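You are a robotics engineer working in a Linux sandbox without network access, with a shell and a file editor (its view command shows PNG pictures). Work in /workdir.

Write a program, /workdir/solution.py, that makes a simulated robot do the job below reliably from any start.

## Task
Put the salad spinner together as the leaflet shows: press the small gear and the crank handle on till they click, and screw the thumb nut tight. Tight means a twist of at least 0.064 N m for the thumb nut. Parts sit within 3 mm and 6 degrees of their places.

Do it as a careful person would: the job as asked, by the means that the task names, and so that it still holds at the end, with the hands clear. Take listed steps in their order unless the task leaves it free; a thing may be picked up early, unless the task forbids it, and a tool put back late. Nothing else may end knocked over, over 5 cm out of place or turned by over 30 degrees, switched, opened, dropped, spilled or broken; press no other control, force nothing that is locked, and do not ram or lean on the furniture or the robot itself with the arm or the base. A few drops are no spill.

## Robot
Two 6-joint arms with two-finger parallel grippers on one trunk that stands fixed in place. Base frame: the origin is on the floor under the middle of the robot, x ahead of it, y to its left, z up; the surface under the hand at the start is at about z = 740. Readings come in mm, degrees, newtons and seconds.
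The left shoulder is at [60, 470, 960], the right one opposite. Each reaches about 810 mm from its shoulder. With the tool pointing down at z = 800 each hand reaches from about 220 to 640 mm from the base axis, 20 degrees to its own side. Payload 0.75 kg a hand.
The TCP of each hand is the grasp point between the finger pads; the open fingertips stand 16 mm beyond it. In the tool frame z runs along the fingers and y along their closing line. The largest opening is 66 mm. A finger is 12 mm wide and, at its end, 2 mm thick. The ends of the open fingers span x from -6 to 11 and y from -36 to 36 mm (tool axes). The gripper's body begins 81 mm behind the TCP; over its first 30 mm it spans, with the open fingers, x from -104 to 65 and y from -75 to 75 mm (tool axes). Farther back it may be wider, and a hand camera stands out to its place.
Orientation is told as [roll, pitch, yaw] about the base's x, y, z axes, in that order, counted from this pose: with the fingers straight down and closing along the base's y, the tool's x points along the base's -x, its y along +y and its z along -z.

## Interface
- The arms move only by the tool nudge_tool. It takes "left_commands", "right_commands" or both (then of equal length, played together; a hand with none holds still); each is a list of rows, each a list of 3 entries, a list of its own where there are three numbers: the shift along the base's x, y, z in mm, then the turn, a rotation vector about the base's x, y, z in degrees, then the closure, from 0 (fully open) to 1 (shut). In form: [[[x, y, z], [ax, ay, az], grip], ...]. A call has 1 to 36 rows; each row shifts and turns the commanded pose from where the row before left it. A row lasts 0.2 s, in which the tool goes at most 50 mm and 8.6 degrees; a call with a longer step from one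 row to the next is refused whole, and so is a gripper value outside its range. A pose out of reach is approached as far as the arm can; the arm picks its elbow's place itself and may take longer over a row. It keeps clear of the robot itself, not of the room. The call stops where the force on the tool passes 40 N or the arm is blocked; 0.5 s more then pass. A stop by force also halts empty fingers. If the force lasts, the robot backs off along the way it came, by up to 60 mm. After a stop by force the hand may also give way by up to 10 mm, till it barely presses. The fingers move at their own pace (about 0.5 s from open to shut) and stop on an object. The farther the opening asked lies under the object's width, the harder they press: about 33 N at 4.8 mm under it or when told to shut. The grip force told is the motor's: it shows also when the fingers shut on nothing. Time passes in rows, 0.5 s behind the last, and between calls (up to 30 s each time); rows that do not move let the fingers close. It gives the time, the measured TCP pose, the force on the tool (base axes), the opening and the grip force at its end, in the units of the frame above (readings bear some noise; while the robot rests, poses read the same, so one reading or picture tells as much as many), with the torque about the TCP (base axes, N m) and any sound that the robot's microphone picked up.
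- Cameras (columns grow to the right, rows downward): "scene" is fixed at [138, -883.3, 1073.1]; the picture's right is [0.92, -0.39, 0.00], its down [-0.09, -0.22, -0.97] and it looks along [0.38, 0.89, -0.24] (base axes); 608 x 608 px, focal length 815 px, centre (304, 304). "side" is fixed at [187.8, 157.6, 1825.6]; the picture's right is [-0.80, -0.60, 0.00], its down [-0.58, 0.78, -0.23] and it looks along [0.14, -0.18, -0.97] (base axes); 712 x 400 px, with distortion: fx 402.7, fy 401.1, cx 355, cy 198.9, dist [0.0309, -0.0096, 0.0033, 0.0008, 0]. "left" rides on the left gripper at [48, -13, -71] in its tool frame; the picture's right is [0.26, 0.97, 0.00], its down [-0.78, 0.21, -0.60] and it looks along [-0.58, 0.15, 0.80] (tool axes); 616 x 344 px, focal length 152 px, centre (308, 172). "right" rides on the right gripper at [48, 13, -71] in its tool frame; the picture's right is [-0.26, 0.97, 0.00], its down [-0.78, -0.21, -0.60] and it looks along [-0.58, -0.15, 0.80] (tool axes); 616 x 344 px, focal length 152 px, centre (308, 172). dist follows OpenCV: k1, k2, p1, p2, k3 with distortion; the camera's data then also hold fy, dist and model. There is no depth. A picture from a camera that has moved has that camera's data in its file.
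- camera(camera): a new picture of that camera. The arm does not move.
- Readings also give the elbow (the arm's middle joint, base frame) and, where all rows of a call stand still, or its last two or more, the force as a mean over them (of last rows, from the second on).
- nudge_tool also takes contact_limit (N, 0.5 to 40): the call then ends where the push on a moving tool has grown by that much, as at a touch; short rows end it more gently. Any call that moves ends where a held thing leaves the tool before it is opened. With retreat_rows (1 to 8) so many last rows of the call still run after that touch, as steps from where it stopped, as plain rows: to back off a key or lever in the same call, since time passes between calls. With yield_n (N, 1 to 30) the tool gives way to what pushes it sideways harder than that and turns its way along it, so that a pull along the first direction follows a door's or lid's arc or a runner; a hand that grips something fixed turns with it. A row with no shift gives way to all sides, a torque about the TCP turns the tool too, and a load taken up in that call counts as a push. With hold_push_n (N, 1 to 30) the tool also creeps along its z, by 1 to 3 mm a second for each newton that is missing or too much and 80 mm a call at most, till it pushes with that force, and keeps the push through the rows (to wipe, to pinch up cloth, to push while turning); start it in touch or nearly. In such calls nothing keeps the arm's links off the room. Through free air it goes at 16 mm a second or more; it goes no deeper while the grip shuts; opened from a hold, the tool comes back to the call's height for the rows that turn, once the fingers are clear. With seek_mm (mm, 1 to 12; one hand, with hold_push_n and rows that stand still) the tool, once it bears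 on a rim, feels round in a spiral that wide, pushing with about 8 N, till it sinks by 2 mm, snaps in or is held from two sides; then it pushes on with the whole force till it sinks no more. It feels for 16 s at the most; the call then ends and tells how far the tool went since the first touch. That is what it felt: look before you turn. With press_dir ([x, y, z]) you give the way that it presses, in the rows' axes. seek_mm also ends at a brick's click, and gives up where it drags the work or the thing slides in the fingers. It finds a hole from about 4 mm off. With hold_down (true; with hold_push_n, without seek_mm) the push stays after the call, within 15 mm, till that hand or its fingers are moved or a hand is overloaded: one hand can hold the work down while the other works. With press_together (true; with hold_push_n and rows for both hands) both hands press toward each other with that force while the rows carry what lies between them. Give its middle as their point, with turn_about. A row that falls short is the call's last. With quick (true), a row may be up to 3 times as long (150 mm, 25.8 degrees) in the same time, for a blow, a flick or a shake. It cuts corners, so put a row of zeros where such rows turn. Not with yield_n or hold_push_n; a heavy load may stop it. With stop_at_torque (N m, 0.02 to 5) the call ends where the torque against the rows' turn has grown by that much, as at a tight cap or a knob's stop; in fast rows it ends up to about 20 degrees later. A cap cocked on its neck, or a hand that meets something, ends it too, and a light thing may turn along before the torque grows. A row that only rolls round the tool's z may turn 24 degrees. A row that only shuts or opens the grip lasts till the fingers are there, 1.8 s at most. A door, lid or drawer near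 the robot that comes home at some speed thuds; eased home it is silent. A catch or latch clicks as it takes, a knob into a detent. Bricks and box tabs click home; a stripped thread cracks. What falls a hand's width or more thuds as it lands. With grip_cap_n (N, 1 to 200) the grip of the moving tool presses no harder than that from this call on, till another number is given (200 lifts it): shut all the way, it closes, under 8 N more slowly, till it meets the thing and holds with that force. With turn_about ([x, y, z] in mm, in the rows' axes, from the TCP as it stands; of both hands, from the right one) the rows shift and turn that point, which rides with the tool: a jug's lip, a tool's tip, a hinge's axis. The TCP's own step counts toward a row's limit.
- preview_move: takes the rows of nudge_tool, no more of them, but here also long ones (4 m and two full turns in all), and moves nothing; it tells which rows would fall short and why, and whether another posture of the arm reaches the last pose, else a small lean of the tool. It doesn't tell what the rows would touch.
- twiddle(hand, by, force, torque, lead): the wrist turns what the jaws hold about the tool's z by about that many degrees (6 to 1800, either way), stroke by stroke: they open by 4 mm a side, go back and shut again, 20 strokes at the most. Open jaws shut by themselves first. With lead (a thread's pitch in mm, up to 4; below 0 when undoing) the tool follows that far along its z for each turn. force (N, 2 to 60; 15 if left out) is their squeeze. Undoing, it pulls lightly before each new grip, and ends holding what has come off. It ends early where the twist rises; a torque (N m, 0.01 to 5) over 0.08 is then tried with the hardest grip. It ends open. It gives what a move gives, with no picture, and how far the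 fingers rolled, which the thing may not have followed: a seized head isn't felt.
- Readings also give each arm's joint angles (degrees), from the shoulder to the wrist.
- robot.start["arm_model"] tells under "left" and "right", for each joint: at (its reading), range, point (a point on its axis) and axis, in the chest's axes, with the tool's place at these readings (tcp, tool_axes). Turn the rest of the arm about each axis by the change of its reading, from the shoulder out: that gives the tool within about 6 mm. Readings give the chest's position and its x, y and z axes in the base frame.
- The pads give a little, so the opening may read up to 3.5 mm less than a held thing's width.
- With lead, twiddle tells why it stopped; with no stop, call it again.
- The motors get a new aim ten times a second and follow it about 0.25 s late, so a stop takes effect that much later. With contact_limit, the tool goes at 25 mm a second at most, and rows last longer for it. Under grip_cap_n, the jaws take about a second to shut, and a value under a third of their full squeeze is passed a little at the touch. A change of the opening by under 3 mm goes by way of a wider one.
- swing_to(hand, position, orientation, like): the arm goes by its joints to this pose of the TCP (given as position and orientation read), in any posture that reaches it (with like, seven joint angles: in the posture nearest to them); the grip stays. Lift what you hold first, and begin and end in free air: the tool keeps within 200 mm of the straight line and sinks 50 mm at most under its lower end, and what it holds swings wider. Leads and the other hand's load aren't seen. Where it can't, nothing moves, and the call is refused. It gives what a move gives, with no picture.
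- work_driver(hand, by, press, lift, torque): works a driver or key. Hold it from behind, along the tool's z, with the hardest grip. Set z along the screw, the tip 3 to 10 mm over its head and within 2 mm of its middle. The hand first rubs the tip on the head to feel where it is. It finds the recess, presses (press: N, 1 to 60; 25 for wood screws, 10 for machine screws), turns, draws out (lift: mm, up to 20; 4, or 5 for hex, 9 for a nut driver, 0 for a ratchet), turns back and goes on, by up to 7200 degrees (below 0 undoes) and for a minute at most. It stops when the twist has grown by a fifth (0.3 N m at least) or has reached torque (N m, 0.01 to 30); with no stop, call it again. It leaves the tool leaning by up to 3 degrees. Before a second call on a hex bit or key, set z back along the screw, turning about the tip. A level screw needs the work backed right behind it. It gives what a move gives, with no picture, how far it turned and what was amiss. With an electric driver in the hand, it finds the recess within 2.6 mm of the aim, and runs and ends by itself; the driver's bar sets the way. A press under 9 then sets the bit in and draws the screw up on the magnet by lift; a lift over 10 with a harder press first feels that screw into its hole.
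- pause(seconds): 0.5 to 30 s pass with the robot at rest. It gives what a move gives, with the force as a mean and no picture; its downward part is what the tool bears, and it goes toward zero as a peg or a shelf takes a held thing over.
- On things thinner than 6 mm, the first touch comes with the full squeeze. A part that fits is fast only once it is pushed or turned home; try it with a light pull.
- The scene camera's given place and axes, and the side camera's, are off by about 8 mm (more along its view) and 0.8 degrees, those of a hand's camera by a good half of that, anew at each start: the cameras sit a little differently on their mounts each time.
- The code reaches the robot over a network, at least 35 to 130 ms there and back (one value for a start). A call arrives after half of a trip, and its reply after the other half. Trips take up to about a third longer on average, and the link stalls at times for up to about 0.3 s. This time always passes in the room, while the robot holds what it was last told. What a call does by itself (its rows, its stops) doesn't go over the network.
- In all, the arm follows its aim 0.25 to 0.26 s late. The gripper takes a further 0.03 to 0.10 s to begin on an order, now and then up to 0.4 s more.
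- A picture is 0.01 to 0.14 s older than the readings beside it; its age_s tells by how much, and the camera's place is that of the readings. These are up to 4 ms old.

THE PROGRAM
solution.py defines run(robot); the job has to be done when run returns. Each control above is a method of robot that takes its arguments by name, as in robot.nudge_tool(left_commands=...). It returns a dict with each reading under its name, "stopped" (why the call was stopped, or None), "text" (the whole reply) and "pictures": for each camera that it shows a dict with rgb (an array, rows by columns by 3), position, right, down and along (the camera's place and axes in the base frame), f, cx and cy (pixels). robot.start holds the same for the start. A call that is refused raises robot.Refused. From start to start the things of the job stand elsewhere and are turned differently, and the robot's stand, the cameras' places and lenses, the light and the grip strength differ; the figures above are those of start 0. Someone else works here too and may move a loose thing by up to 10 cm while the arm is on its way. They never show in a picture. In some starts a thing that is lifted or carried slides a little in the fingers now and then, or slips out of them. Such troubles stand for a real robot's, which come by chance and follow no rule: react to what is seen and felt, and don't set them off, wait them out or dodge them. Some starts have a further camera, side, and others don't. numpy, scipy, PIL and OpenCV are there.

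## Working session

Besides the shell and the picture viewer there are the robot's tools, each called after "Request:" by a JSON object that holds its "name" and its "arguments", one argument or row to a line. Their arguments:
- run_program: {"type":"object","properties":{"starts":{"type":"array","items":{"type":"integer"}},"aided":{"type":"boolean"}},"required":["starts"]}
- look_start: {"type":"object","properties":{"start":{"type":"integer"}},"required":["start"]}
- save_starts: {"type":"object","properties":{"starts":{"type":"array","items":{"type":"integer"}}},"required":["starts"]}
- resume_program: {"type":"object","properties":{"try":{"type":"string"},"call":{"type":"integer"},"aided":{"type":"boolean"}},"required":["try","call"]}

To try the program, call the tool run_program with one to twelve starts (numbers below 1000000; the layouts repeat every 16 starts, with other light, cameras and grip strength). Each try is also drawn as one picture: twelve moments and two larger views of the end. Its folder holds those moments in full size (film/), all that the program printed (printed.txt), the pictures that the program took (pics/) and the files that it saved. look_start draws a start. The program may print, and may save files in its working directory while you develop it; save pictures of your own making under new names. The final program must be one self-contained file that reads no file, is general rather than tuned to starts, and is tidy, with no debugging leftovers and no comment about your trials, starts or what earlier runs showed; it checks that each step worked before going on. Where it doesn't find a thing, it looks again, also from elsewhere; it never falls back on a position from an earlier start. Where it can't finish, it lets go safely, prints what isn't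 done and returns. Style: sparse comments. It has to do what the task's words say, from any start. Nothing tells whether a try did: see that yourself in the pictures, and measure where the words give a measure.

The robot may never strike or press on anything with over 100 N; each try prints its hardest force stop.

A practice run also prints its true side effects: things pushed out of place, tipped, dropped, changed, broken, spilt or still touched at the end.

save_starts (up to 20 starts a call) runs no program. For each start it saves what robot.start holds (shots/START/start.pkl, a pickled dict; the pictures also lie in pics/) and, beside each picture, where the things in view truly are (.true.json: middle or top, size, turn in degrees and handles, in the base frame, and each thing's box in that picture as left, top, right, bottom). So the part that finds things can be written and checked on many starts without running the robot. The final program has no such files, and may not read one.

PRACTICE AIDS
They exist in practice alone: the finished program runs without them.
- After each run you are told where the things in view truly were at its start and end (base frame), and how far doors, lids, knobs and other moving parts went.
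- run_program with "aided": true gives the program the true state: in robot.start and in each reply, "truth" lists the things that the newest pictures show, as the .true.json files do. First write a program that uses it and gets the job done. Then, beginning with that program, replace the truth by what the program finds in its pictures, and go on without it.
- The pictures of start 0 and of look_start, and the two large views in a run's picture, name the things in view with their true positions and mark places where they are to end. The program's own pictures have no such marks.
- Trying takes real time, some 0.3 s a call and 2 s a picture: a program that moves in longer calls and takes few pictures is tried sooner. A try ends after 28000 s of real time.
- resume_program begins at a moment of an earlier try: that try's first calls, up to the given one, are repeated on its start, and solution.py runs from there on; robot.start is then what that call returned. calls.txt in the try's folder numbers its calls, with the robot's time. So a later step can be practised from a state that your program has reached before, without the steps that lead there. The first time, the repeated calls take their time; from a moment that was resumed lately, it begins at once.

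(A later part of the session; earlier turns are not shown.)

```bash
cd /workdir && sed -n 1,400p src/50_job.py
```

```text
# ---------------------------------------------------------------- the table

class Table:
    """A map of where the bare top shows and where the trays stand."""

    CORNER, SIZE, STEP = np.array([160.0, -640.0]), (150, 320), 4.0

    def __init__(self, views, parts):
        self.cells = np.dstack([*(np.indices(self.SIZE) * self.STEP + self.CORNER[:, None, None]), np.zeros(self.SIZE)])
        wood = np.max([v.from_above(v.colour("wood") * v.clear(), TABLE, self.CORNER, self.SIZE, self.STEP) for v in views], 0)
        covered = (wood < 0.5) & (self.distance(parts["bowl"].p) > 78)
        self.tray = cv2.morphologyEx(covered.astype(np.uint8), cv2.MORPH_OPEN, np.ones((21, 21), np.uint8))
        self.margin = sum(cv2.distanceTransform(m, cv2.DIST_L2, 5) for m in (self.tray, 1 - self.tray)) * self.STEP
        self.front = min(pose.p[0] - FACES[name][0] for name, pose in parts.items())

    def distance(self, p):
        return np.linalg.norm(self.cells - flat(p), axis=2)

    def cell(self, p):
        return np.unravel_index(np.argmin(self.distance(p)), self.SIZE)

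    def height(self, p):
        return TABLE + 4.0 * self.tray[self.cell(p)]

    def rims(self, p):
        """The trays' rims near p, as upright cylinders: x, y, radius, top."""
        cells = self.cells[(self.tray > 0) & (self.margin <= self.STEP) & (self.distance(p) < 70)]
        return np.c_[cells[:, :2], np.tile([4.0, TABLE + 12], (len(cells), 1))]

    def best(self, cost, what):
        if not np.isfinite(cost.min()):
            raise Failed(f"there is no free place for the {what}")
        p = self.cells[np.unravel_index(np.argmin(cost), self.SIZE)]
        return flat(p, self.height(p))


# ---------------------------------------------------------------- the job

HEIGHTS = {"bowl": 86, "basket": 64, "disc": 44, "lid": 54, "gear": 14, "wheel": 37, "nut": 14, "handle": 30}
WIDTHS = {"basket": 24, "disc": 10.5, "lid": 29, "gear": 31, "wheel": 20.5, "nut": 25.7, "handle": 22}
# how high over a part's underside the fingertips stay
TIPS = {"basket": 14, "disc": 11, "lid": 10.5, "gear": 2, "wheel": 10, "nut": 3.5, "handle": 12}
SMALL = ("gear", "wheel", "nut", "handle")
# what a part goes on, how far off its axis, the heights at which it enters and sits, what it may lack, the push
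Seat = namedtuple("Seat", "parent x entry home slack force")
SEATS = {
    "basket": Seat("bowl", 0, 25, 9, 5.0, 4), "disc": Seat("basket", 0, 64, 58, 3.0, 4),
    "lid": Seat("disc", 0, 44, 13, 3.5, 4), "gear": Seat("lid", 0, 31, 21, 2.5, 16),
    "wheel": Seat("lid", STUD, 54, 21, 3.0, 4), "nut": Seat("wheel", 0, 33, 30, 1.5, 4),
    "handle": Seat("wheel", PIN, 37, 22, 2.5, 16),
}
CLICKS = ("gear", "handle")


def tool_frame(yaw, lean):
    return spin(yaw) @ rot([0, -lean, 0]) @ DOWN


def tool_yaw(R):
    return heading(R[:, 1]) - 90


def placed(name, pose):
    return [pose.p + solid @ pose.R.T for solid in SHAPES[name].solids]


def stud_error(p, R):
    """How far the stud of a lid in that pose points past the right shoulder."""
    return wrap(heading(shoulder("right") - p) - heading(R[:, 0]))


def clearance(points, cylinders):
    """How near the points come to each of these upright cylinders: x, y, radius, top."""
    sideways = np.linalg.norm(points[:, None, :2] - cylinders[:, :2], axis=2) - cylinders[:, 2]
    return np.maximum(sideways, points[:, None, 2] - cylinders[:, 3]).min(0)


def elbow_room(offset):
    """By how much the gripper clears the spinner and its crank when it picks something at that offset from it."""
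    crank = 60 * unit([-0.55, -0.83, 0])
    return np.minimum(np.linalg.norm(offset[..., :2], axis=-1) - 145, np.linalg.norm((offset - crank)[..., :2], axis=-1) - 135)


def gripper_points(width):
    body = np.mgrid[-104:66:13, -75:76:15, -81:-80].reshape(3, -1).T
    camera = np.mgrid[35:66:15, -30:31:15, -62:-61].reshape(3, -1).T
    fingers = [(a + (b - a) * t) for s in finger_solids(width) for a, b in zip(s[:4], s[4:]) for t in (0, 0.2, 0.5)]
    return np.vstack([body, camera, fingers])


class Job:
    def __init__(self, robot):
        self.link = Link(robot)
        self.arms = {side: Arm(self.link, side) for side in SIDE}
        self.calibration = Calibration(self.arms.values())
        self.parts, self.mounted, self.views = {}, ["bowl"], []
        self.doubted, self.carriers, self.blocked = set(), {}, {}
        self.table, self.spot = None, np.array([390.0, 0.0, TABLE])
        self.beyond_pin = 1.2  # the handle's push tips the pin outward

    @property
    def ceiling(self):
        """The height at which a part or the fingertips pass over everything."""
        return max([TABLE + HEIGHTS["bowl"]] + [pose.p[2] + HEIGHTS[name] for name, pose in self.parts.items()]) + 30

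    # ------------------------------------------------------------ looking round

    def park(self, arm):
        rest = np.array([300.0, self.spot[1] + 350.0 * SIDE[arm.side], 1000.0])
        if norm(arm.pose[0] - rest) > 40:
            arm.closure = 0.0
            arm.travel(rest, tool_frame(heading(self.spot - rest), 0), self.ceiling + 40, 45.0)

    def other(self, side):
        return self.arms["left" if side == "right" else "right"]

    def take(self, side):
        """That arm, with the other one out of its way."""
        self.park(self.other(side))
        return self.arms[side]

    def nearest(self, p):
        return self.take(min(SIDE, key=lambda side: norm(shoulder(side) - p)))

    def lean_for(self, arm, p, reach=REACH):
        """How far the tool has to lean away from the shoulder to get to p."""
        yaw = heading(p - arm.shoulder)
        return next((a for a in range(41) if arm.stretch(p, tool_frame(yaw, a)) < reach), 41)

    def look_from(self, arm, p, height=0.0):
        p = flat(p, max(height, self.ceiling + 10))
        R = tool_frame(heading(p - arm.shoulder), min(self.lean_for(arm, p), 30))
        arm.closure = 0.0
        arm.travel(arm.drawn_in(p, R), R, p[2], 45.0)
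        return arm.look()

    def set_up_cameras(self):
        self.views = []
        for side, arm in self.arms.items():
            views = [arm.look()]
            arm.bias += views[0].read[0] - arm.read("position")
            for x in (500, 320):
                arm.travel(np.array([x, 240.0 * SIDE[side], 1000.0]), DOWN, 960.0, 45.0)
                views.append(arm.look())
            arm.lens = calibrate_lens(side, views)
            for view in views:
                view.place().maps.clear()
            arm.gain = white_balance(views[-1])
            for view in views:
                view.maps.clear()
            self.views += views

    def survey(self):
        self.set_up_cameras()
        self.calibration.sightings, close = [], []
        for view in self.views:
            for name in ("lid", "disc"):
                pose = detect(view, name)
                if pose and pose.score > 0.7:
                    self.calibration.add(view, name, pose, TABLE + 4, name)
        self.calibration.update()
        self.find_in_survey()
        for side, name in (("left", "disc"), ("right", "lid")):
            arm, group = self.take(side), name
            for back in (70, -30):
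                p = (self.parts.get(name) or self.search(name)).p
                view = self.look_from(arm, p - back * unit(flat(p - arm.shoulder)))
                pose = detect(view, name, near=p, within=130)
                if pose:
                    group += " moved" * (norm(flat(pose.p - p)) > 18)
                    self.calibration.add(view, name, pose, TABLE + 4, group)
                    self.parts[name] = pose
            close.append(view)
            self.calibration.update()
        self.find_in_survey()
        for name in FACES:
            if name not in self.parts:
                self.search(name)
        for view in close:
            self.review(view.place(), view.p)
        self.table = Table(self.views, self.parts)

    def taken_up(self, name):
        """Where a loose part can't be, since a large one stands there."""
        return [(pose.p, 85) for other, pose in self.parts.items() if name in SMALL and other not in SMALL]

    def find_in_survey(self):
        for name in FACES:
            found = [(pose.score / (1 + (norm(flat(pose.p - view.eye)) / 400) ** 2), pose) for view in self.views
                     for pose in [detect(view.place(), name, avoid=self.taken_up(name))] if pose]
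            if found:
                self.parts[name] = max(found, key=lambda c: c[0])[1]

    def review(self, view, about):
        """Notes where the loose parts round that place have been moved to; tells whether any was."""
        moved = False
        for name, old in self.parts.items():
            if name not in self.mounted + [view.arm.holds] and norm(flat(old.p - about)) < FACES[name][0] + 210:
                pose = detect(view, name, near=old.p, within=115, avoid=self.taken_up(name), known=old.R)
                if pose and pose.score > 0.4 and norm(flat(pose.p - old.p)) > 35:
                    self.parts[name], moved = pose, True
        return moved

    def level_of(self, name):
        """The height of a mounted part's underside."""
        return TABLE if name == "bowl" else self.level_of(SEATS[name].parent) + SEATS[name].home

    def search(self, name):
        """Looks for the part all over the table, beginning where it was last."""
        places = [np.array([x, y, 0.0]) for y in (-420, -220, 0, 220, 420) for x in (340, 500)]
        last = self.parts[name].p if name in self.parts else places[2]
        levels = [(self.level_of(name), ())] if name in self.mounted else [(TABLE + 2, self.taken_up(name))]
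        if "lid" in self.mounted and name not in self.mounted:
            levels.append((self.level_of("lid") + 9, [(self.entry(name), 6)]))
        found, least = [], 0.3 if name in SMALL and name not in self.mounted else 0.5
        for place in [last] + sorted(places, key=lambda p: norm(flat(p - last))):
            view = self.look_from(self.nearest(place), place, 920.0)
            found += [pose for level, avoid in levels for pose in [detect(view, name, level, place, 260, avoid, least=least)]
                      if pose and (level < TABLE + 15 or norm(flat(pose.p - self.parts["bowl"].p)) < 130)]
            if any(pose.support > 0.5 for pose in found):
                break
        if not found:
            raise Failed(f"the {name} is nowhere to be seen")
        self.parts[name] = max(found, key=lambda pose: (pose.support > 0.5, pose.score))
        return self.parts[name]

    def inspect(self, arm, name):
        """A close look with the open hand at a part of the spinner; what is mounted is taken to have moved along."""
        for _ in range(3):
            old = self.parts[name].p
            view = self.look_from(self.take(arm.side), old - 15 * unit(flat(old - arm.shoulder)))
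            pose = detect(view, name, self.level_of(name), old, 130, known=self.parts[name].R) or self.search(name)
            for other in self.mounted:
                self.parts[other].p = self.parts[other].p + flat(pose.p - old) * (self.parts[other] is not pose)
            self.parts[name] = pose
            if norm(flat(pose.p - old)) < 25:
                return view
        raise Failed(f"the {name} can't be seen from close by")

    # ------------------------------------------------------------ picking up and setting down

    def obstacles(self, name):
        found = [(*pose.p[:2], 92 if other == "bowl" else FACES[other][0] + 3,
                  pose.p[2] + {"lid": 10, "disc": 11, "wheel": 22}.get(other, HEIGHTS[other]))
                 for other, pose in self.parts.items() if other != name]
        pegs = [(*self.parts[other].at(x)[:2], 6, self.parts[other].p[2] + HEIGHTS[other])
                for other, x in (("disc", 0), ("lid", STUD), ("wheel", PIN)) if other != name]
        return np.array(found + pegs)

    def grasps(self, arm, name, lean):
        """Ways to take the part, as cost and tool's pose. A standing one is taken with at least that lean."""
        pose = self.parts[name]
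        if lies(pose):
            end, axis = (pose.at(PIN, 21), 0) if name == "wheel" else (pose.at(0, 23), 2)
            for turn, tilt in [(0, -35), *product((0, 180), (0, 15, 30))]:
                R = tool_frame(heading(pose.R[:, axis]) + turn, tilt)
                yield (tilt + 35) * 2, end - R @ [3, 0, 8], R
            return
        middle, span = (heading(-pose.R[:, 0]), 20) if name in ("lid", "wheel") else (heading(pose.p - arm.shoulder), 150)
        ways, tipped = {0: 0.0}, swing(UP, pose.R[:, 2]) if tilt_of(pose.R) > 3 else np.eye(3)
        if name == "lid":
            ways = {back: abs(stud_error(self.spot, spin(heading(arm.shoulder - self.spot) + back))) for back in (0, 180)}
        for turn, back in product(range(-span, span + 1, 10), ways):
            tilt = lean
            while tilt < 41:
                R = tool_frame(middle + turn + back, tilt)
                low = min((R @ [x, 0, 15.65])[2] for x in (-1, 8.65))
                p, R = pose.p + tipped @ flat(-R @ [2.5, 0, 10], TIPS[name] - low), tipped @ R
                if arm.stretch(p + 40 * UP, R) < REACH:
                    yield tilt + abs(turn) / span * 3 + ways[back], p, R
                    tilt += 7 if name in SMALL else 40
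                tilt += 2

    def plan_grasp(self, arm, name, lean, kept=None):
        """The cost and the tool's pose of the best grasp; one close to the orientation kept is preferred."""
        points, best = gripper_points(WIDTHS[name] + 18), (np.inf, None, None)
        obstacles, rims = self.obstacles(name), self.table.rims(self.parts[name].p)
        for cost, p, R in self.grasps(arm, name, lean):
            world, joints = p + points @ R.T, arm.inverse(p, R)
            cost += (2 * np.maximum(12 - clearance(world, obstacles), 0).sum() + 5 * max(abs(joints[5]) - 160, 0)
                     + 3 * np.max(6 - clearance(world, rims), initial=0)
                     + 30 * sum(abs(wrap(tool_yaw(R) - yaw, 180)) < 25 for yaw in self.blocked.get(name, ()))
                     + 5 * (kept is not None and norm(rotvec(R @ kept.T)) > 25))
            if arm.stretch(p + 40 * UP, R) < REACH and abs(joints[3]) < 100 and 12 < joints[4] < 118 and cost < best[0]:
                best = cost, p, R
        return best

    def pick(self, arm, name, lean):
        for _ in range(6):
            _, p, R = self.plan_grasp(arm, name, lean)
            if p is None:
                raise Failed(f"the {name} is out of the {arm.side} arm's reach")
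            old = flat(self.parts[name].p, footing(name, self.parts[name]))
            arm.closure = 0.0
            arm.travel(arm.drawn_in(flat(p, max(p[2] + 42, old[2] + HEIGHTS[name] + 28)), R), R,
                       self.ceiling + 10 if norm(flat(arm.pose[0] - p)) > 25 else 0.0, 40.0)
            pose = detect(arm.look(), name, old[2], old, 120, known=self.parts[name].R)
            if pose is None:
                self.search(name)
                self.take(arm.side)
                continue
            self.parts[name] = pose
            error = footing(name, pose) - self.table.height(pose.p)
            if name in SMALL and abs(error) < 5:
                pose.p[2] -= error / 2
            _, q, Q = self.plan_grasp(arm, name, lean, R)
            if q is None or norm(q - p) > 20 or norm(rotvec(Q @ R.T)) > 25:
                continue
            arm.closure = 1 - (WIDTHS[name] + 18) / OPEN
            arm.move(q + 24 * UP, Q)
            if arm.lower(q, Q) or arm.pose[0][2] < q[2] + (3 if name in ("gear", "nut") else 5):
                arm.grip(0)
                if abs(arm.width - WIDTHS[name] + 3 * (name == "wheel" and lies(pose))) < 2.5:
                    p, R = arm.pose
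                    arm.holds, arm.held = name, Pose(R.T @ (pose.p - p) * [1, 0, 1], R.T @ pose.R)
                    self.blocked.pop(name, None)
                    return arm.rise(25, 8.0)
                arm.grip(WIDTHS[name] + 18)
            self.blocked.setdefault(name, []).append(tool_yaw(Q))
            arm.rise(45)
        raise Failed(f"the {name} could not be gripped")

    def carry(self, arm, p, Q):
        """Takes the held part over everything to that pose."""
        tool, R = arm.tool_pose(p, Q)
        arm.travel(arm.drawn_in(tool, R), R, tool[2] + max(self.ceiling - p[2], 0), 25.0)

    def level_turn(self, arm, p):
        """The held part's turn with which it lies level at p and the tool looks away from the shoulder."""
        return spin(heading(arm.part_pose().R[:, 0]) + heading(p - arm.shoulder) - tool_yaw(arm.pose[1]))

    def measure_held(self, arm, view):
        name = arm.holds
        if arm.width < 0.5 * WIDTHS[name]:
            raise Failed(f"the {name} has slipped out of the fingers")
        guess = Pose(view.p + view.R @ arm.held.p, view.R @ arm.held.R)
        start = slide(HELD[name], view, guess, {"wheel": range(-16, 17, 2), "gear": range(-15, 15, 5)}.get(name, (0,)),
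                      (-15, -9, 0, 9, 15) if name == "handle" else (0,))
        tip = 5.0 if name == "handle" else 1.5 if name in SMALL else 3.0
        refine = lambda pose: fit(HELD[name], [view], pose, (3, 2, 1.5), (3, 1, 3), (1.0, tip),
                                  3.0 if name in ("gear", "wheel") else 0.01, spin(tool_yaw(view.R)))
        pose = refine(start)
        if name == "handle":  # it pivots on its knob; white before the white lid, a slide takes good evidence
            knob = guess.at(0, 22)
            tipped = [(abs(a), refine(Pose(knob + T @ (guess.p - knob), T @ guess.R)))
                      for a in range(-16, 49, 8) for T in [rot(a * view.R[:, 1])]]
            pivoted = max(tipped, key=lambda c: c[1].support - 0.004 * c[0])[1]
            pose = pose if 1.1 - pose.support < 0.6 * (1.1 - pivoted.support) else pivoted
        pose = pose if pose.support > (0.1 if name == "basket" else 0.33) else guess
        arm.held = Pose(view.R.T @ (pose.p - view.p), view.R.T @ pose.R, pose.support)
        view.hide(placed(name, pose))
        return pose

    def release(self, arm):
        name, pose = arm.holds, arm.part_pose()
        arm.grip(WIDTHS[name] + 14)
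        self.parts[name], arm.holds = pose, None
        arm.rise(max(30, pose.p[2] + HEIGHTS[name] + 28 - arm.pose[0][2]))

    def free_place(self, arm, name):
        """An even place in easy reach of that arm, clear of the other parts and of the spinner."""
        table, radius = self.table, FACES[name][0]
        room = np.min([table.distance(pose.p) - FACES[other][0] for other, pose in self.parts.items() if other != name], 0)
        room -= radius + 20 * (name == "wheel")
        apart = np.minimum(*(elbow_room(table.cells - p) for p in (self.spot, self.parts["bowl"].p))) - radius
        reach, lack = table.distance(arm.shoulder), lambda have, want: np.maximum(want - have, 0)
        cost = (table.distance(self.parts[name].p) / 20 + lack(room, 70) + 30 * lack(room, 25) + 12 * lack(apart, 8)
                + lack(table.margin - radius, 35) + 30 * lack(table.margin - radius, 12) + lack(500, reach) / 4)
        if lies(self.parts[name]):
            cost += lack(room, 160) + 3 * lack(table.margin, 100) + np.abs(reach - 430)
        usable = ((reach > 260) & (reach < 580) & (table.cells[..., 0] > table.front + radius + 10)
                  & (np.abs(table.cells[..., 1]) < 470))
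        return table.best(np.where(usable, cost, np.inf), name)

    def choose_arm(self, name, target=None):
        """The arm that can take the part, and bring it to the target, with the least lean."""
        options = []
        for side, arm in self.arms.items():
            lean = 0 if target is None else self.lean_for(arm, target + 35 * UP, REACH - 15)
            cost, _, R = self.plan_grasp(arm, name, lean)
            if R is not None:
                options.append((cost + 12 * (side == "left"), side, lean, tilt_of(R @ DOWN)))
        if not options:
            (self.set_aside if name in SMALL and target is not None else self.search)(name)
            raise Failed(f"the {name} is out of reach")
        _, side, lean, needed = min(options)
        return self.take(side), lean, needed

    def righting_turn(self, arm, p):
        """The turn in which a fallen part is set down: the handle upright, the wheel on its rim, to tip on its face.

        If the grip doesn't allow that, it is laid down so that the next grip will.
        """
        out, wheel = heading(p - arm.shoulder), arm.holds == "wheel"
        Q = tool_frame(out - 80 * SIDE[arm.side], 72 if wheel else 48) @ arm.held.R
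        if tilt_of(Q) > (70 if wheel else 15):
            return spin(out) @ FALLEN[arm.holds]
        return Q if wheel else swing(Q[:, 2], UP) @ Q
```

```bash
cd /workdir && sed -n 400,770p src/50_job.py
```

```text
        return Q if wheel else swing(Q[:, 2], UP) @ Q

    def put_aside(self, arm):
        """Sets a large part back, and a small one on a free place."""
        name, self.link.snapped = arm.holds, False
        fallen = lies(self.parts[name])
        for _ in range(3):
            p = self.free_place(arm, name) if name in SMALL else self.parts[name].p
            Q = self.level_turn(arm, p) if name in SMALL else spin(heading(self.parts[name].R[:, 0]))
            if fallen:
                Q = self.righting_turn(arm, p)
                p = p - lowest(name, Q) * UP
            elif name in SMALL and not 25 < arm.inverse(*arm.tool_pose(p, Q))[4] < 110:
                Q = spin(-55 * SIDE[arm.side]) @ Q
            self.carry(arm, p + 70 * UP, Q)
            view = arm.look()
            self.measure_held(arm, view)
            if not self.review(view, p):
                break
        arm.lower(*arm.tool_pose(p + 2 * UP, Q))
        arm.push(*arm.tool_pose(p - 4 * UP, Q), 0.0, 3.0)
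        self.release(arm)
        if fallen:
            self.search(name)

    def set_aside(self, name):
        arm = self.choose_arm(name)[0]
        self.pick(arm, name, 0)
        self.put_aside(arm)

    # ------------------------------------------------------------ making room

    def choose_spot(self):
        """Where on the bare table both arms can work on the spinner."""
        table, bowl = self.table, self.parts["bowl"].p
        cost = sum((np.maximum(table.distance(shoulder(side)) - 560, 0) / scale) ** 2
                   for side, scale in (("left", 40), ("right", 50)))
        cost += sum(0.5 * (elbow_room(self.parts[name].p - table.cells) < 5) for name in SMALL)
        cost += (np.maximum(100 - table.margin, 0) / 18) ** 2 + table.distance(bowl) / 800 + 0.3
        usable = (table.tray == 0) & (table.margin > 82) & (table.cells[..., 0] > max(table.front + 68, 350))
        for name in ("basket", "disc", "lid"):
            usable &= table.distance(self.parts[name].p) > FACES[name][0] + 105
        cost[table.cell(bowl)] -= 0.3
        usable[table.cell(bowl)] = True
        return table.best(np.where(usable, cost, np.inf), "bowl")

    def move_bowl(self, arm):
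        bowl = self.parts["bowl"].p
        out = unit(flat(arm.shoulder - bowl))
        R = rot(np.cross(UP, out) * 11) @ spin(heading(out * SIDE[arm.side]) - 90) @ DOWN
        p = flat(bowl + out * 85.5 - R[:, 0] * 2.5, TABLE + 80)
        arm.closure = 0.45
        arm.travel(p - 45 * R[:, 2], R, 0.0)
        pose = detect(arm.look(), "bowl", TABLE, bowl, 130)
        if pose and norm(flat(pose.p - bowl)) > 12:
            return
        arm.move(p - 15 * R[:, 2], R, 10.0)
        if arm.lower(p, R):
            arm.grip(0)
            if 1.2 < arm.width < 7:
                p, R = arm.pose
                there = p + flat(self.spot - bowl)
                lift = 24 + max((HEIGHTS[name] for name in SMALL for t in np.linspace(0, 1, 9)
                                 if norm(flat(bowl + t * (self.spot - bowl) - self.parts[name].p)) < 105), default=0)
                arm.rise(lift, 8.0)
                arm.travel(there + lift * UP, R, 0.0, 12.0)
                arm.lower(there - 3 * UP, R)
                self.parts["bowl"].p = self.spot.copy()
            arm.grip(30)
        arm.move(arm.pose[0] - 50 * R[:, 2], R, 15.0)

    def make_room(self):
        """Sets the bowl where both arms reach it, with no small part close by."""
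        self.inspect(self.nearest(self.parts["bowl"].p), "bowl")
        self.spot = self.choose_spot()
        for _ in range(5):
            for name in SMALL:
                if elbow_room(self.parts[name].p - self.spot) < 0:
                    self.set_aside(name)
            if norm(flat(self.parts["bowl"].p - self.spot)) < 16:
                return
            arm = self.nearest(self.parts["bowl"].p)
            if self.review(self.inspect(arm, "bowl"), self.spot):
                self.spot = self.choose_spot()
            else:
                self.move_bowl(arm)
                self.inspect(arm, "bowl")
        raise Failed("the bowl could not be set in reach")

    # ------------------------------------------------------------ putting parts on

    def entry(self, name):
        seat = SEATS[name]
        return self.parts[seat.parent].at(seat.x + self.beyond_pin * (name == "handle"), seat.entry)

    def lid_turn(self, arm, p):
        """The lid's turn, within that arm's reach, with which its stud points at the right shoulder."""
        easy = self.level_turn(arm, p)
        error = stud_error(p, easy)
        for angle in np.linspace(error - np.clip(error, -25, 25), 0, 12):
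            tool = arm.tool_pose(p + 35 * UP, spin(angle) @ easy)
            if arm.stretch(*tool) < REACH - 5 and abs(arm.inverse(*tool)[5]) < 160:
                break
        return spin(angle) @ easy

    def meshing_turn(self, arm, stud):
        """The wheel's turn that puts its teeth between the gear's, with the crank pointing outward."""
        gear = self.parts["gear"]
        outward = heading(stud - gear.p)
        return spin(outward + wrap(6 - 0.4 * wrap(heading(gear.R[:, 0]) - outward, 30), 12))

    def bowl_change(self, before):
        """How much of the bowl's foot differs from an earlier picture of the idle hand."""
        now, bowl = before.arm.look(), self.parts["bowl"].p
        foot = np.vstack([turned((r, 0), (r, 20)) for r in range(56, 100, 4)])
        foot = now.pixels(bowl + foot[foot @ unit(flat(now.eye - bowl)) > 15])
        a, b = (np.diff(np.log([view.sample(gaussian_filter(layer, 1) + 15, foot) for layer in np.moveaxis(view.rgb, 2, 0)]), axis=0)
                for view in (before, now))
        return np.mean(np.linalg.norm(a - b - np.median(a - b, 1)[:, None], axis=0) > 0.09)

    def measure(self, arm):
        """Looks at the held part and at what it goes on; gives how high it stands over its seat."""
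        view, name = arm.look(), arm.holds
        seat = SEATS[name]
        part, parent = self.measure_held(arm, view), self.parts[seat.parent]
        if name == "handle":
            view.hide(view.hidden + placed("nut", Pose(parent.at(0, 22))))
        if name in SMALL:
            pose = fit(SHAPES[seat.parent], [view], parent, (6, 3, 2, 1.5), (4, 4, 2), 1.0, 3.0 * (seat.parent == "wheel") + 0.01)
            if pose.support > 0.35:
                self.parts[seat.parent] = parent = pose
            elif part.p[2] > self.entry(name)[2] + (18 if pose.support > 0.15 else 4):
                raise Failed(f"the {seat.parent} is not where it was")
        gap = part.p[2] - parent.at(seat.x, seat.home)[2]
        unseen = not part.support and (name in SMALL or gap > seat.entry - seat.home)
        if unseen or gap < -6 or name == "handle" and tilt_of(part.R) > 14:
            raise Failed(f"the {name} sits askew in the fingers")
        return gap

    def lid_under_handle(self, arm, lid):
        view = arm.look()
        view.hide(placed("handle", arm.part_pose()) + placed("wheel", self.parts["wheel"]))
        guesses = [Pose(lid.p + shift, lid.R) for shift in [0] + [5 * toward(a) for a in range(0, 360, 90)]]
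        return max((fit(SHAPES["lid"], [view], guess, (8, 4, 2, 1.5), (4, 4, 4), 4.0) for guess in guesses),
                   key=lambda pose: pose.support)

    def press_on_pin(self, arm, p, Q):
        """Feeds the handle bit by bit past the pin's top at p, then on till it clicks. False if it catches there."""
        level = self.lid_under_handle(arm, self.parts["lid"])
        for depth in (0, 4):
            left = arm.push(*arm.tool_pose(p - depth * UP, Q), 0.0)
            lid = self.lid_under_handle(arm, level)
            tips = lid.support < 0.7 * level.support or tilt_of(lid.R) > 3.2
            if self.link.snapped:
                return True
            if tips or left > 2.5:
                self.beyond_pin = min(self.beyond_pin + 1.2 * tips, 3.6)
                return False
        arm.push(*arm.tool_pose(flat(arm.part_pose().p, p[2] - 20), Q), SEATS["handle"].force)
        if not self.link.snapped:
            raise Failed("the handle does not click on")
        return True

    def insert(self, arm, name, Q):
        """Brings the held part down on its seat; where it catches, tries again a little to the side."""
        seat = SEATS[name]
        depth, self.link.snapped = seat.entry - seat.home, False
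        out = unit(flat(self.entry(name) - arm.shoulder))
        across, stride = np.cross(UP, out), 1.3 if name in SMALL else 3.0
        for a, b in ((0, 0), (0, 0), (-1, 0), (1, 0), (0, 1), (0, -1), (1.5, 1.5), (-1.5, -1.5), (1.5, -1.5), (-1.5, 1.5)):
            target = lambda: self.entry(name) + stride * (a * out + b * across)
            arm.lower(*arm.tool_pose(target() + (10 if name == "handle" else 8) * UP, Q))
            if self.measure(arm) > depth:
                arm.aim(arm.held.p, target(), 0.55 if name in ("nut", "handle") else 0.8)
            arm.dip(max(arm.part_pose().p[2] - target()[2], 0) + 3)
            if name == "handle":
                if self.press_on_pin(arm, target(), Q):
                    return
                arm.rise(22, 5.0)
                self.measure(arm)
                continue
            home = target() - (depth + 5) * UP
            arm.push(*arm.tool_pose(home, Q), 0.0)
            if name in CLICKS and self.link.snapped:
                return
            gap = self.measure(arm)
            if gap < depth - 2 or gap < seat.slack:
                arm.push(*arm.tool_pose(flat(arm.part_pose().p, home[2]), Q), seat.force)
                if name in CLICKS and self.link.snapped:
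                    return
                gap = self.measure(arm) if gap > seat.slack else gap
            if gap < seat.slack:
                return
            if name == "wheel" and gap < 13:
                Q = spin(wrap(heading(Q[:, 0]) + 4 - heading(self.entry(name) - self.parts["gear"].p), 12)
                         + heading(self.entry(name) - self.parts["gear"].p))
            arm.rise(max(depth - gap, 0) + (9 if name == "nut" else 16), 5.0)
        raise Failed(f"the {name} does not go on")

    def seated(self, arm, name):
        """Looks whether the part sits in its place."""
        seat = SEATS[name]
        home = self.parts[seat.parent].at(seat.x, seat.home)
        view = self.look_from(arm, home - 15 * unit(flat(home - arm.shoulder)))
        pose = detect(view, name, home[2], home, 45, known=self.parts[name].R)
        if pose is None:
            return False
        self.parts[name] = pose
        off = 25 if name in ("basket", "lid") else 7  # these two only sink when centred, and may take the bowl along
        return norm(flat(pose.p - home)) < off and pose.p[2] - home[2] < seat.slack + 1.5 and tilt_of(pose.R) < 4

    def press_home(self, arm, name):
        """Presses on the part's top with the shut fingers."""
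        if self.seated(arm, name):
            R, top = arm.pose[1], self.parts[name].at(0, HEIGHTS[name])
            p = top - R @ [3.8, 0, 15.65]
            arm.closure = 1.0
            arm.travel(p + 25 * UP, R, 0.0, 15.0)
            arm.lower(p + 4 * UP, R)
            arm.push(p - 8 * UP, R, 28.0, 3.0)
            arm.rise(35)

    def put_on(self, name):
        if name in self.carriers and name not in self.mounted and self.seated(self.take(self.carriers[name]), name):
            return self.mounted.append(name)
        arm, lean, needed = self.choose_arm(name, self.entry(name))
        if name in SMALL and needed > max(lean + 8, 20):
            self.set_aside(name)
            arm, lean, _ = self.choose_arm(name, self.entry(name))
        covers = name not in SMALL and norm(flat(self.parts[name].p - self.parts["bowl"].p)) < 60
        view = self.inspect(arm, name if covers else SEATS[name].parent)
        if name == "basket" and norm(flat(self.parts["bowl"].p - self.spot)) > 30:
            self.make_room()
            view = self.inspect(self.take(arm.side), "bowl")
        if name == "wheel":
            self.parts["gear"] = detect(view, "gear", self.level_of("gear"), self.parts["lid"].p, 20) or self.parts["gear"]
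        before, target = None, self.entry(name)
        if name not in SMALL:
            before, self.carriers[name] = self.other(arm.side).look(), arm.side
        self.pick(arm, name, self.lean_for(arm, target + 35 * UP, REACH - 15))
        if lies(self.parts[name]):
            raise Failed(f"the {name} has fallen over")
        Q = {"wheel": self.meshing_turn, "lid": self.lid_turn}.get(name, self.level_turn)(arm, target)
        self.carry(arm, target + 25 * UP if name in SMALL else flat(target, self.ceiling), Q)
        self.measure(arm)
        if before and name not in self.doubted and self.bowl_change(before) > 0.16:
            self.doubted.add(name)
            raise Failed("the spinner seems to have been moved")
        self.insert(arm, name, Q)
        self.release(arm)
        if name in CLICKS and not self.link.snapped:
            self.press_home(arm, name)
        if not self.seated(arm, name) and not (name in CLICKS and self.link.snapped):
            raise Failed(f"the {name} is not in its place")
        self.mounted += [name] * (name not in self.mounted)

    def turn_lid(self):
        """Puts the lid on anew if its stud points away from the right arm."""
        if abs(stud_error(self.parts["lid"].p, self.parts["lid"].R)) > 50:
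            self.put_on("lid")

    # ------------------------------------------------------------ the thumb nut

    def find_nut(self, view):
        wheel = self.parts["wheel"]
        nut = detect(view, "nut", min(self.parts["nut"].p[2], wheel.p[2] + 27), wheel.p, 40)
        if nut is None:
            raise Failed("the nut is not on the stud")
        self.parts["nut"] = nut
        return flat(nut.p, wheel.p[2] + 43)

    def turn_till_tight(self, arm, free):
        """Small turns at the thread's end, bearing down so that the spinner stays put. free is the idle torque."""
        arm.grip(0, grip_cap_n=20)
        p, R = arm.pose
        arm.move(p - 4 * UP, R)
        twists = [0.0, 0.0]
        while len(twists) < 14 and arm.twist < 170 and sum(twists[-2:]) < 0.32 and twists[-1] < 0.22:
            arm.roll(2.5)
            twists.append(arm.read("torque")[2] - free)
        arm.send([arm.joints])
        return max(twists) > 0.22 or sorted(twists)[-3] > 0.11 or sum(twists[-2:]) > 0.32

    def screw_nut(self):
        arm = self.nearest(self.parts["nut"].p)
        p, R = arm.pose
        arm.swing_to(arm.drawn_in(p + 30 * UP, R), R)
        p = self.find_nut(self.inspect(arm, "wheel"))
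        R = tool_frame(heading(p - arm.shoulder) + 150, 0)
        arm.closure = 1 - 38 / OPEN
        arm.travel(p + 35 * UP, R, 0.0)
        if not arm.lower(p + UP, R):
            raise Failed("the fingers don't get round the nut")
        arm.send([arm.joints])
        free, tight = [0.0], False
        for _ in range(14):
            arm.grip(0, grip_cap_n=15)
            if abs(arm.width - WIDTHS["nut"]) > 2.5:
                break
            stopped = arm.roll(150 - arm.twist, 20.0, stop_at_torque=0.08)
            free += [] if stopped else [arm.read("torque")[2]]
            arm.grip(37)
            if stopped:
                arm.roll(min(100 - arm.twist, 0))
                p = self.find_nut(arm.look())
                arm.aim(np.zeros(3), flat(p, arm.pose[0][2]), 1.2)
                tight = self.turn_till_tight(arm, np.median(free))
                if tight:
                    break
                arm.grip(37)
            miss = p - arm.pose[0]
            arm.play_rows([(0.6 * miss * (np.abs(miss) > [1.5, 1.5, 2.0]), np.zeros(3))])
            arm.roll(-150 - arm.twist)
        arm.grip(38, grip_cap_n=200)
        arm.rise(35)
        self.find_nut(self.inspect(arm, "wheel"))
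        if not tight or self.parts["nut"].p[2] - self.parts["wheel"].p[2] > 26.5:
            raise Failed("the nut is not tight")

    # ------------------------------------------------------------ the whole job

    def let_go(self):
        """Sets down what a hand still holds, and draws the hands up."""
        for arm in self.arms.values():
            name = arm.holds
            if name and arm.width > 0.5 * WIDTHS[name]:
                arm.rise(max(self.ceiling - arm.part_pose().p[2], 0), 8.0)
                self.put_aside(arm)
            elif arm.pose[0][2] < self.ceiling - 10:
                arm.grip(min(arm.width + 14, OPEN), grip_cap_n=200)
                arm.rise(self.ceiling + 10 - arm.pose[0][2])
            arm.holds = None

    def attempt(self, step, tries=6):
        for _ in range(tries):
            try:
                self.let_go()
                step()
                return True
            except Failed as trouble:
                print(f"Trouble: {trouble}.")
        return False

    def steps(self):
        put = lambda name: lambda: self.put_on(name)
        return [("find the parts", self.survey), ("set the bowl in reach", self.make_room),
                ("put the basket in", put("basket")), ("put the drive disc on", put("disc")),
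                ("put the lid on", put("lid")), ("turn the lid's stud into reach", self.turn_lid),
                ("press the small gear on", put("gear")), ("put the crank wheel on", put("wheel")),
                ("put the thumb nut on", put("nut")), ("screw the thumb nut tight", self.screw_nut),
                ("press the crank handle on", put("handle"))]

    def clear_hands(self):
        for arm in self.arms.values():
            self.park(arm)


def run(robot):
    job = Job(robot)
    steps = job.steps()
    while steps and job.attempt(steps[0][1]):
        steps.pop(0)
    job.attempt(job.clear_hands)
    print("Not done: " + "; ".join(words for words, _ in steps) if steps else "The salad spinner is put together.")
```

```bash
cd /workdir && cat src/30_shapes.py src/35_find.py
```

```text
# ---------------------------------------------------------------- the parts' shapes

def circle(radius, z, x=0.0, count=48):
    a = np.linspace(0, 2 * np.pi, count, endpoint=False)
    return np.c_[x + radius * np.cos(a), radius * np.sin(a), np.full(count, float(z))]


def turned(*profile, x=0.0, count=48):
    return np.vstack([circle(r, z, x, count) for r, z in profile])


def teeth(count, profile, z0, z1):
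    tooth = np.array([(r, s * half, z) for r, half in profile for s in (1, -1) for z in (z0, z1)], float)
    return [tooth @ spin(360 * i / count).T for i in range(count)]


def bar(x0, x1, half, z0, z1):
    return np.array([(x, y, z) for x in (x0, x1) for y in (-half, half) for z in (z0, z1)], float)


class Shape:
    """Convex solids whose joint outline shows in one colour, and rings that bound a colour or a dark hole."""

    def __init__(self, colour, solids, rings=()):
        self.colour, self.solids, self.rings = colour, solids, rings

    def outline(self, view, p, R, spacing=2.0):
        """Visible edges as (points in the part's frame, pixels, outward normals, colour)."""
        found = []
        hulls = []
        for solid in self.solids:
            uv = view.pixels(p + solid @ R.T)
            order = cv2.convexHull(uv.astype(np.float32), returnPoints=False).ravel()
            hulls.append((solid[order], uv[order]))
        if hulls:
            points, uv, normals = map(np.vstack, zip(*(self.along(view, p, R, *h, spacing) for h in hulls)))
            mask = np.zeros(np.array(view.rgb.shape[:2]) * 2, np.uint8)
            for _, corners in hulls:
                cv2.fillConvexPoly(mask, np.rint(corners * 32).astype(np.int32), 1, shift=4)
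            free = view.sample(mask.astype(np.float32), (uv + normals) * 2) < 0.4
            found.append((points[free], uv[free], normals[free], self.colour))
        for ring, colour, side in self.rings:
            points, uv, normals = self.along(view, p, R, ring, view.pixels(p + ring @ R.T), spacing / 2)
            found.append((points, uv, normals * side, colour))
        visible = []
        for points, uv, normals, colour in found:
            keep = np.minimum(view.sample(view.clear(), uv), view.sample(view.clear(), uv + normals)) > 0.9
            visible.append((points[keep], uv[keep], normals[keep], colour))
        return [edge for edge in visible if len(edge[0])]

    @staticmethod
    def along(view, p, R, corners, uv, spacing):
        step = np.roll(uv, -1, 0) - uv
        length = np.maximum(np.linalg.norm(step, axis=1), 1e-6)
        ends = np.cumsum(length)
        count = int(np.clip(ends[-1] / spacing, 8, 260))
        at = (np.arange(count) + 0.5) * ends[-1] / count
        i = np.searchsorted(ends, at)
        points = corners[i] + (np.roll(corners, -1, 0) - corners)[i] * (1 - (ends[i] - at) / length[i])[:, None]
        sense = np.sign(np.sum(uv[:, 0] * step[:, 1] - uv[:, 1] * step[:, 0]))
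        return points, view.pixels(p + points @ R.T), sense * np.c_[step[i, 1], -step[i, 0]] / length[i, None]


class Pose:
    """A part's pose: p is the middle of its underside, R's third column its axis."""

    def __init__(self, p, R=np.eye(3), support=0.0, count=0, info=None):
        self.p, self.R, self.support, self.count, self.info = np.array(p, float), R, support, count, info

    def at(self, x=0.0, z=0.0):
        return self.p + self.R @ [x, 0, z]


def fit(shape, views, guess, spans=(6, 3, 2, 1.5), shift=(30, 30, 30), tilt=5.0, turn=0.01, axes=np.eye(3)):
    """Fits the shape's edges to the pictures. shift, tilt and turn say how well the guess is known on those axes."""
    sigma = np.r_[shift, np.ones(2) * tilt, turn]
    pose = lambda v: (guess.p + axes @ v[:3], rot(axes @ v[3:]) @ guess.R)
    x, H, seen = np.zeros(6), None, []

    def misses(v):
        p, R = pose(v)
        return np.concatenate([np.sum((w.pixels(p + m @ R.T) - e) * n, 1) * k for w, m, n, e, k in seen])

    for span in spans:
        seen = [(view, points, normals, *view.edges(uv, normals, colour, span))
                for view in views for points, uv, normals, colour in shape.outline(view, *pose(x))]
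        if not seen:
            return Pose(guess.p, guess.R)
        x, H = solve(misses, x, max(0.35, span / 5), lambda v: v / sigma, steps=3)
    sure = np.concatenate([k for *_, k in seen])
    hits = (np.abs(misses(x)) < 0.9 * sure) & (sure > 0.25)
    return Pose(*pose(x), float(hits.mean()), int(hits.sum()), H)


STUD, PIN = 49.5, 48.0
SHAPES = {
    "bowl": Shape("ring", [], [(circle(74, 4), "ring", 1)]),
    "basket": Shape("green", [turned((62, 0), (78, 60), (78, 64))]),
    "disc": Shape("orange", [turned((79, 7.5), (79, 10.5))]),
    "lid": Shape("white", [turned((91, 6), (91, 9))], [(circle(6, 21), "dark", 1)]),
    "gear": Shape("orange", [turned((11.5, 0), (11.5, 10), (10.5, 13.5), count=24)]
                  + teeth(12, [(11, 2.0), (16.3, 0.7)], 0, 10)),
    "wheel": Shape("green", [turned((33, 0), (33, 8)), turned((11, 8), (11, 22), count=24), bar(0, PIN + 3, 5.7, 16, 22),
                             turned((9.2, 21), (9.2, 22), x=PIN, count=24), turned((4, 22), (4, 37), x=PIN, count=16)]
                   + teeth(30, [(32.5, 2.0), (37.5, 0.7)], 0, 8), [(circle(5.3, 22), "dark", 1)]),
    "nut": Shape("red", [turned((9, 0), (13.5, 3), (13.5, 14), count=32)]),
    "handle": Shape("white", [turned((9.5, 0), (9.5, 20), count=32), turned((9.5, 16), (12, 20), (12, 26), (9, 30), count=32)]),
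}
HELD = {**SHAPES, "basket": Shape("green", SHAPES["basket"].solids, [
    (circle(74.4, 56), "green", -1), (circle(69.3, 36.5), "green", 1), (circle(67.5, 30), "green", -1)])}
WHEEL_FROM_BELOW = Shape("green", SHAPES["wheel"].solids, [(circle(5.3, 0), "dark", 1)])
STUD_TIP = Shape("dark", [turned((4, -9), (4, -1), (3.2, 0), count=16)])


# ---------------------------------------------------------------- finding parts

# radius and height of the round face that shows best from above
FACES = {"bowl": (74, 4), "basket": (78, 62), "disc": (79, 8), "lid": (91, 9),
         "wheel": (35, 6), "gear": (14, 8), "nut": (13.5, 10), "handle": (12, 20)}
# how the handle lies on its side and the wheel on its back
FALLEN = {"handle": rot([-83, 0, 0]), "wheel": rot([-165.7, 0, 0]) @ spin(-90)}
WORKTOP = np.array([[225.0, -640.0], [715.0, 640.0]])


def round_mask(radius, size):
    return (np.hypot(*np.ogrid[-size:size + 1, -size:size + 1]) <= radius).astype(np.float32)


def candidates(view, name, base, near=None, within=None):
    """Places on the plane at height base where a round patch has the part's colour and size."""
    radius, level = FACES[name]
    step = 2.0 if radius < 40 else 4.0
    low, high = WORKTOP if near is None else (near[:2] - within, near[:2] + within)
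    corner, size = low - radius - 20, ((high - low + 2 * radius + 40) / step).astype(int)
    clear = view.from_above(view.clear(), base + level, corner, size, step)
    like = view.from_above(view.colour(SHAPES[name].colour), base + level, corner, size, step) * clear
    band = lambda a, b: round_mask(b / step, int(b / step) + 1) - round_mask(a / step, int(b / step) + 1)
    bands = (band(61, 74), band(25, 55)) if name == "bowl" else (band(-1, radius), band(radius + 4, radius + 14))
    (inside, seen), (outside, _) = (
        [cv2.filter2D(m, -1, k / k.sum(), borderType=cv2.BORDER_CONSTANT) for m in (like, clear)] for k in bands)
    score = (inside / (seen + 0.02) - outside / (_ + 0.02)) * (np.minimum(seen, _) > (0.7 if radius < 40 else 0.4))
    found = []
    for _ in range(4):
        i = np.array(np.unravel_index(np.argmax(score), score.shape))
        if score[tuple(i)] < 0.25:
            break
        if np.all(corner + i * step > np.maximum(low, WORKTOP[0] - 50)) and np.all(corner + i * step < np.minimum(high, WORKTOP[1])):
            found.append((np.r_[corner + i * step, base], float(score[tuple(i)])))
        cv2.circle(score, (int(i[1]), int(i[0])), int(1.5 * radius / step), 0, -1)
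    return found


def best_turn(view, pose, colour, inside, outside, angles):
    """The pose turned about its axis so that the inside points show the colour and the others don't."""
    def mean(points, R):
        uv = view.pixels(pose.p + points @ R.T)
        seen = view.sample(view.clear(), uv)
        return np.sum(view.sample(view.colour(colour), uv) * seen), np.sum(seen)

    def contrast(R):
        (a, m), (b, n) = mean(inside, R), mean(outside, R)
        return (a / m - b / n) * min(m / len(inside) * 1.5, 1) if min(m, n) > 1 else 0.0

    scores = [contrast(pose.R @ spin(a)) for a in angles]
    return Pose(pose.p, pose.R @ spin(angles[int(np.argmax(scores))]), pose.support, pose.count, pose.info), max(scores)


def with_turn(view, name, pose):
    """Finds how the part is turned, for those where it shows."""
    if name == "wheel":
        arm = np.array([(x, y, 22) for x in range(30, 56, 3) for y in (-4, 0, 4)] + [(PIN, 0, z) for z in range(22, 37)])
        return best_turn(view, pose, "green", arm, np.vstack([arm @ spin(a).T for a in (-30, 30)]), range(0, 360, 2))[0]
    if name == "gear":
        tips = np.vstack([circle(r, 10, count=12) for r in (13, 14, 15)])
        return best_turn(view, pose, "orange", tips, tips @ spin(15).T, range(0, 30, 3))[0]
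    if name == "lid":
        stud = np.array([(STUD + x, y, z) for x, y in ((0, 0), (2.5, 0), (-2.5, 0), (0, 2.5), (0, -2.5)) for z in range(24, 54, 3)])
        return best_turn(view, pose, "dark", stud, np.vstack([stud @ spin(a).T for a in (-25, 25)]), range(0, 360, 2))[0]
    return pose


def turn_to_stud(view, lid, known):
    """Turns the lid's pose to where the stud's tip shows; if it is hidden, to the known turn."""
    rough = with_turn(view, "lid", lid).R
    turns = [rough] if known is None else [lid.R @ spin(heading(lid.R.T @ known[:, 0])), rough]
    tip = max((fit(STUD_TIP, [view], Pose(lid.p + R @ spin(a) @ [STUD, 0, 54]), (4, 2, 1.5), (2, 2, 0.01), 0.01)
               for R in turns for a in range(-6, 7, 3)), key=lambda pose: pose.support * min(pose.count, 12))
    if tip.support > 0.35 and tip.count > 8:
        lid.R = lid.R @ spin(heading(lid.R.T @ (tip.p - lid.p)))
    else:
        stud = lid.p + turned((8, 30), (8, 54), x=STUD, count=8) @ turns[0].T
        lid.R = rough if view.sample(view.clear(), view.pixels(stud)).min() > 0.5 else turns[0]


def lies(pose):
    return tilt_of(pose.R) > 45


def lowest(name, R):
    return np.min(np.vstack(SHAPES[name].solids) @ R[2])


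def footing(name, pose):
    """The height of what a part stands or lies on."""
    return pose.p[2] + (lowest(name, pose.R) if name in FALLEN else 0)


def fallen_handle(view, p):
    """The best fit of the handle on its side, where a standing one would show at p."""
    middle = view.on_plane(view.pixels(p + 20 * UP), p[2] + 11.4)
    return max((fit(SHAPES["handle"], [view], Pose(middle - 15 * R[:, 2], R), (4, 2, 1.5), (30, 30, 2), 0.7, 15.0)
                for a in range(0, 360, 30) for R in [spin(a) @ FALLEN["handle"]]), key=lambda pose: pose.support)


def fallen_wheel(view, p):
    """The best fit of the wheel propped up on something or on its back, where a level one would show at p."""
    middle, crank = view.on_plane(view.pixels(p + 6 * UP), p[2] + 22) + 2 * UP, circle(5, -7, x=52, count=12)
    back = best_turn(view, Pose(middle), "green", crank, np.vstack([crank @ spin(a).T for a in (-30, 30)]), range(0, 360, 3))[0].R
    upright = with_turn(view, "wheel", Pose(p + 3 * UP)).R
    guesses = [(WHEEL_FROM_BELOW, Pose(middle + 4 * toward(a), spin(b - 90) @ back @ FALLEN["wheel"]))
               for a in (0, 120, 240) for b in (-8, -4, 0, 4, 8)]
    guesses += [(SHAPES["wheel"], Pose(p + 6 * UP, rot(12 * toward(a)) @ spin(b) @ upright))
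                for a in range(0, 360, 90) for b in (-4, 0, 4)]
    return max((fit(shape, [view], guess, (8, 4, 2, 1.5), (30, 30, 4), 10.0, 3.0) for shape, guess in guesses),
               key=lambda pose: pose.support)


def detect(view, name, base=TABLE + 2, near=None, within=None, avoid=(), known=None, least=0.5):
    """The best fit of the part in the picture, or None. known is how the part was turned when last seen."""
    best, big = None, FACES[name][0] > 40
    for p, score in candidates(view, name, base, near, within):
        if any(norm(flat(p - c)) < r for c, r in avoid):
            continue
        guesses = [Pose(p) if big else with_turn(view, name, Pose(p))]
        if name == "wheel" and known is not None:
            guesses.append(Pose(p, spin(heading(known[:, 0]))))
        for shift in [np.zeros(3)] + [3 * toward(a) for a in range(0, 360, 90) if near is not None and score > 0.5]:
            pose = max((fit(SHAPES[name], [view], Pose(g.p + shift, g.R), (8, 4, 2, 1.5) if big else (4, 2, 1.5), (30, 30, 3),
                            3.0 if big else 0.7, 3.0 if name in ("wheel", "gear") else 0.01) for g in guesses),
                       key=lambda pose: pose.support)
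            pose.score = score * pose.support
            if pose.support > least and abs(pose.p[2] - base) < 22 and (best is None or pose.score > best.score):
                best = pose
            if pose.support > (0.88 if big else 0.7):
                break
        fallen, doubt, enough = (fallen_wheel, 0.62, 0.55) if name == "wheel" else (fallen_handle, 0.85, 0.7)
        if name in FALLEN and base < TABLE + 15 and near is not None and score > 0.4 and pose.support < doubt:
            pose = fallen(view, p)
            pose.score = score * (pose.support - 0.1)
            if pose.support > enough and (best is None or pose.score > best.score):
                best = pose
    if best and name == "lid":
        turn_to_stud(view, best, known)
    return best


def slide(shape, view, guess, turns, leans):
    """The held part's pose, searched along the ways in which it can slide, tip and turn in the fingers."""
    edges = [e for e in shape.outline(view, guess.p, guess.R, 4.0) if e[3] == shape.colour]
    if not edges:
        return guess
    points, _, normals = (np.vstack([e[i] for e in edges]) for i in range(3))
    pivot, best = view.p + 8 * view.R[:, 2], (-np.inf, guess)
    like, clear, limit = view.colour(shape.colour), view.clear(), np.array(view.rgb.shape[1::-1]) - 1
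    at = lambda image, uv: image[tuple(np.moveaxis(np.clip(np.rint(uv), 0, limit).astype(int), 2, 0)[::-1])]
    shifts = np.mgrid[-6:6.1:1.0, 0:1, -9:30.1:1.5].reshape(3, -1).T
    strict = 1.5 * (len(edges) > 1)  # among several rings, one that misses the part shows that they are mixed up
    for tip, lean in product(range(-15, 16, 3), leans):
        swung = rot(view.R @ [lean, tip, 0])
        p = pivot + swung @ (guess.p - pivot) + shifts @ view.R.T
        for turn in turns:
            R = swung @ guess.R @ spin(turn)
            uv = view.pixels(p[:, None] + points @ R.T)
            seen, inside = at(clear, uv), at(like, uv - 2.5 * normals)
            step = (inside - at(like, uv + 2.5 * normals) - strict * (1 - inside)) * seen
            score = step.sum(1) / (seen.sum(1) + 0.2 * len(points)) - 0.004 * (abs(tip) + 2 * abs(lean) + np.linalg.norm(shifts, axis=1))
            best = max(best, (score.max(), Pose(p[np.argmax(score)], R)), key=lambda c: c[0])
    return best[1]
```

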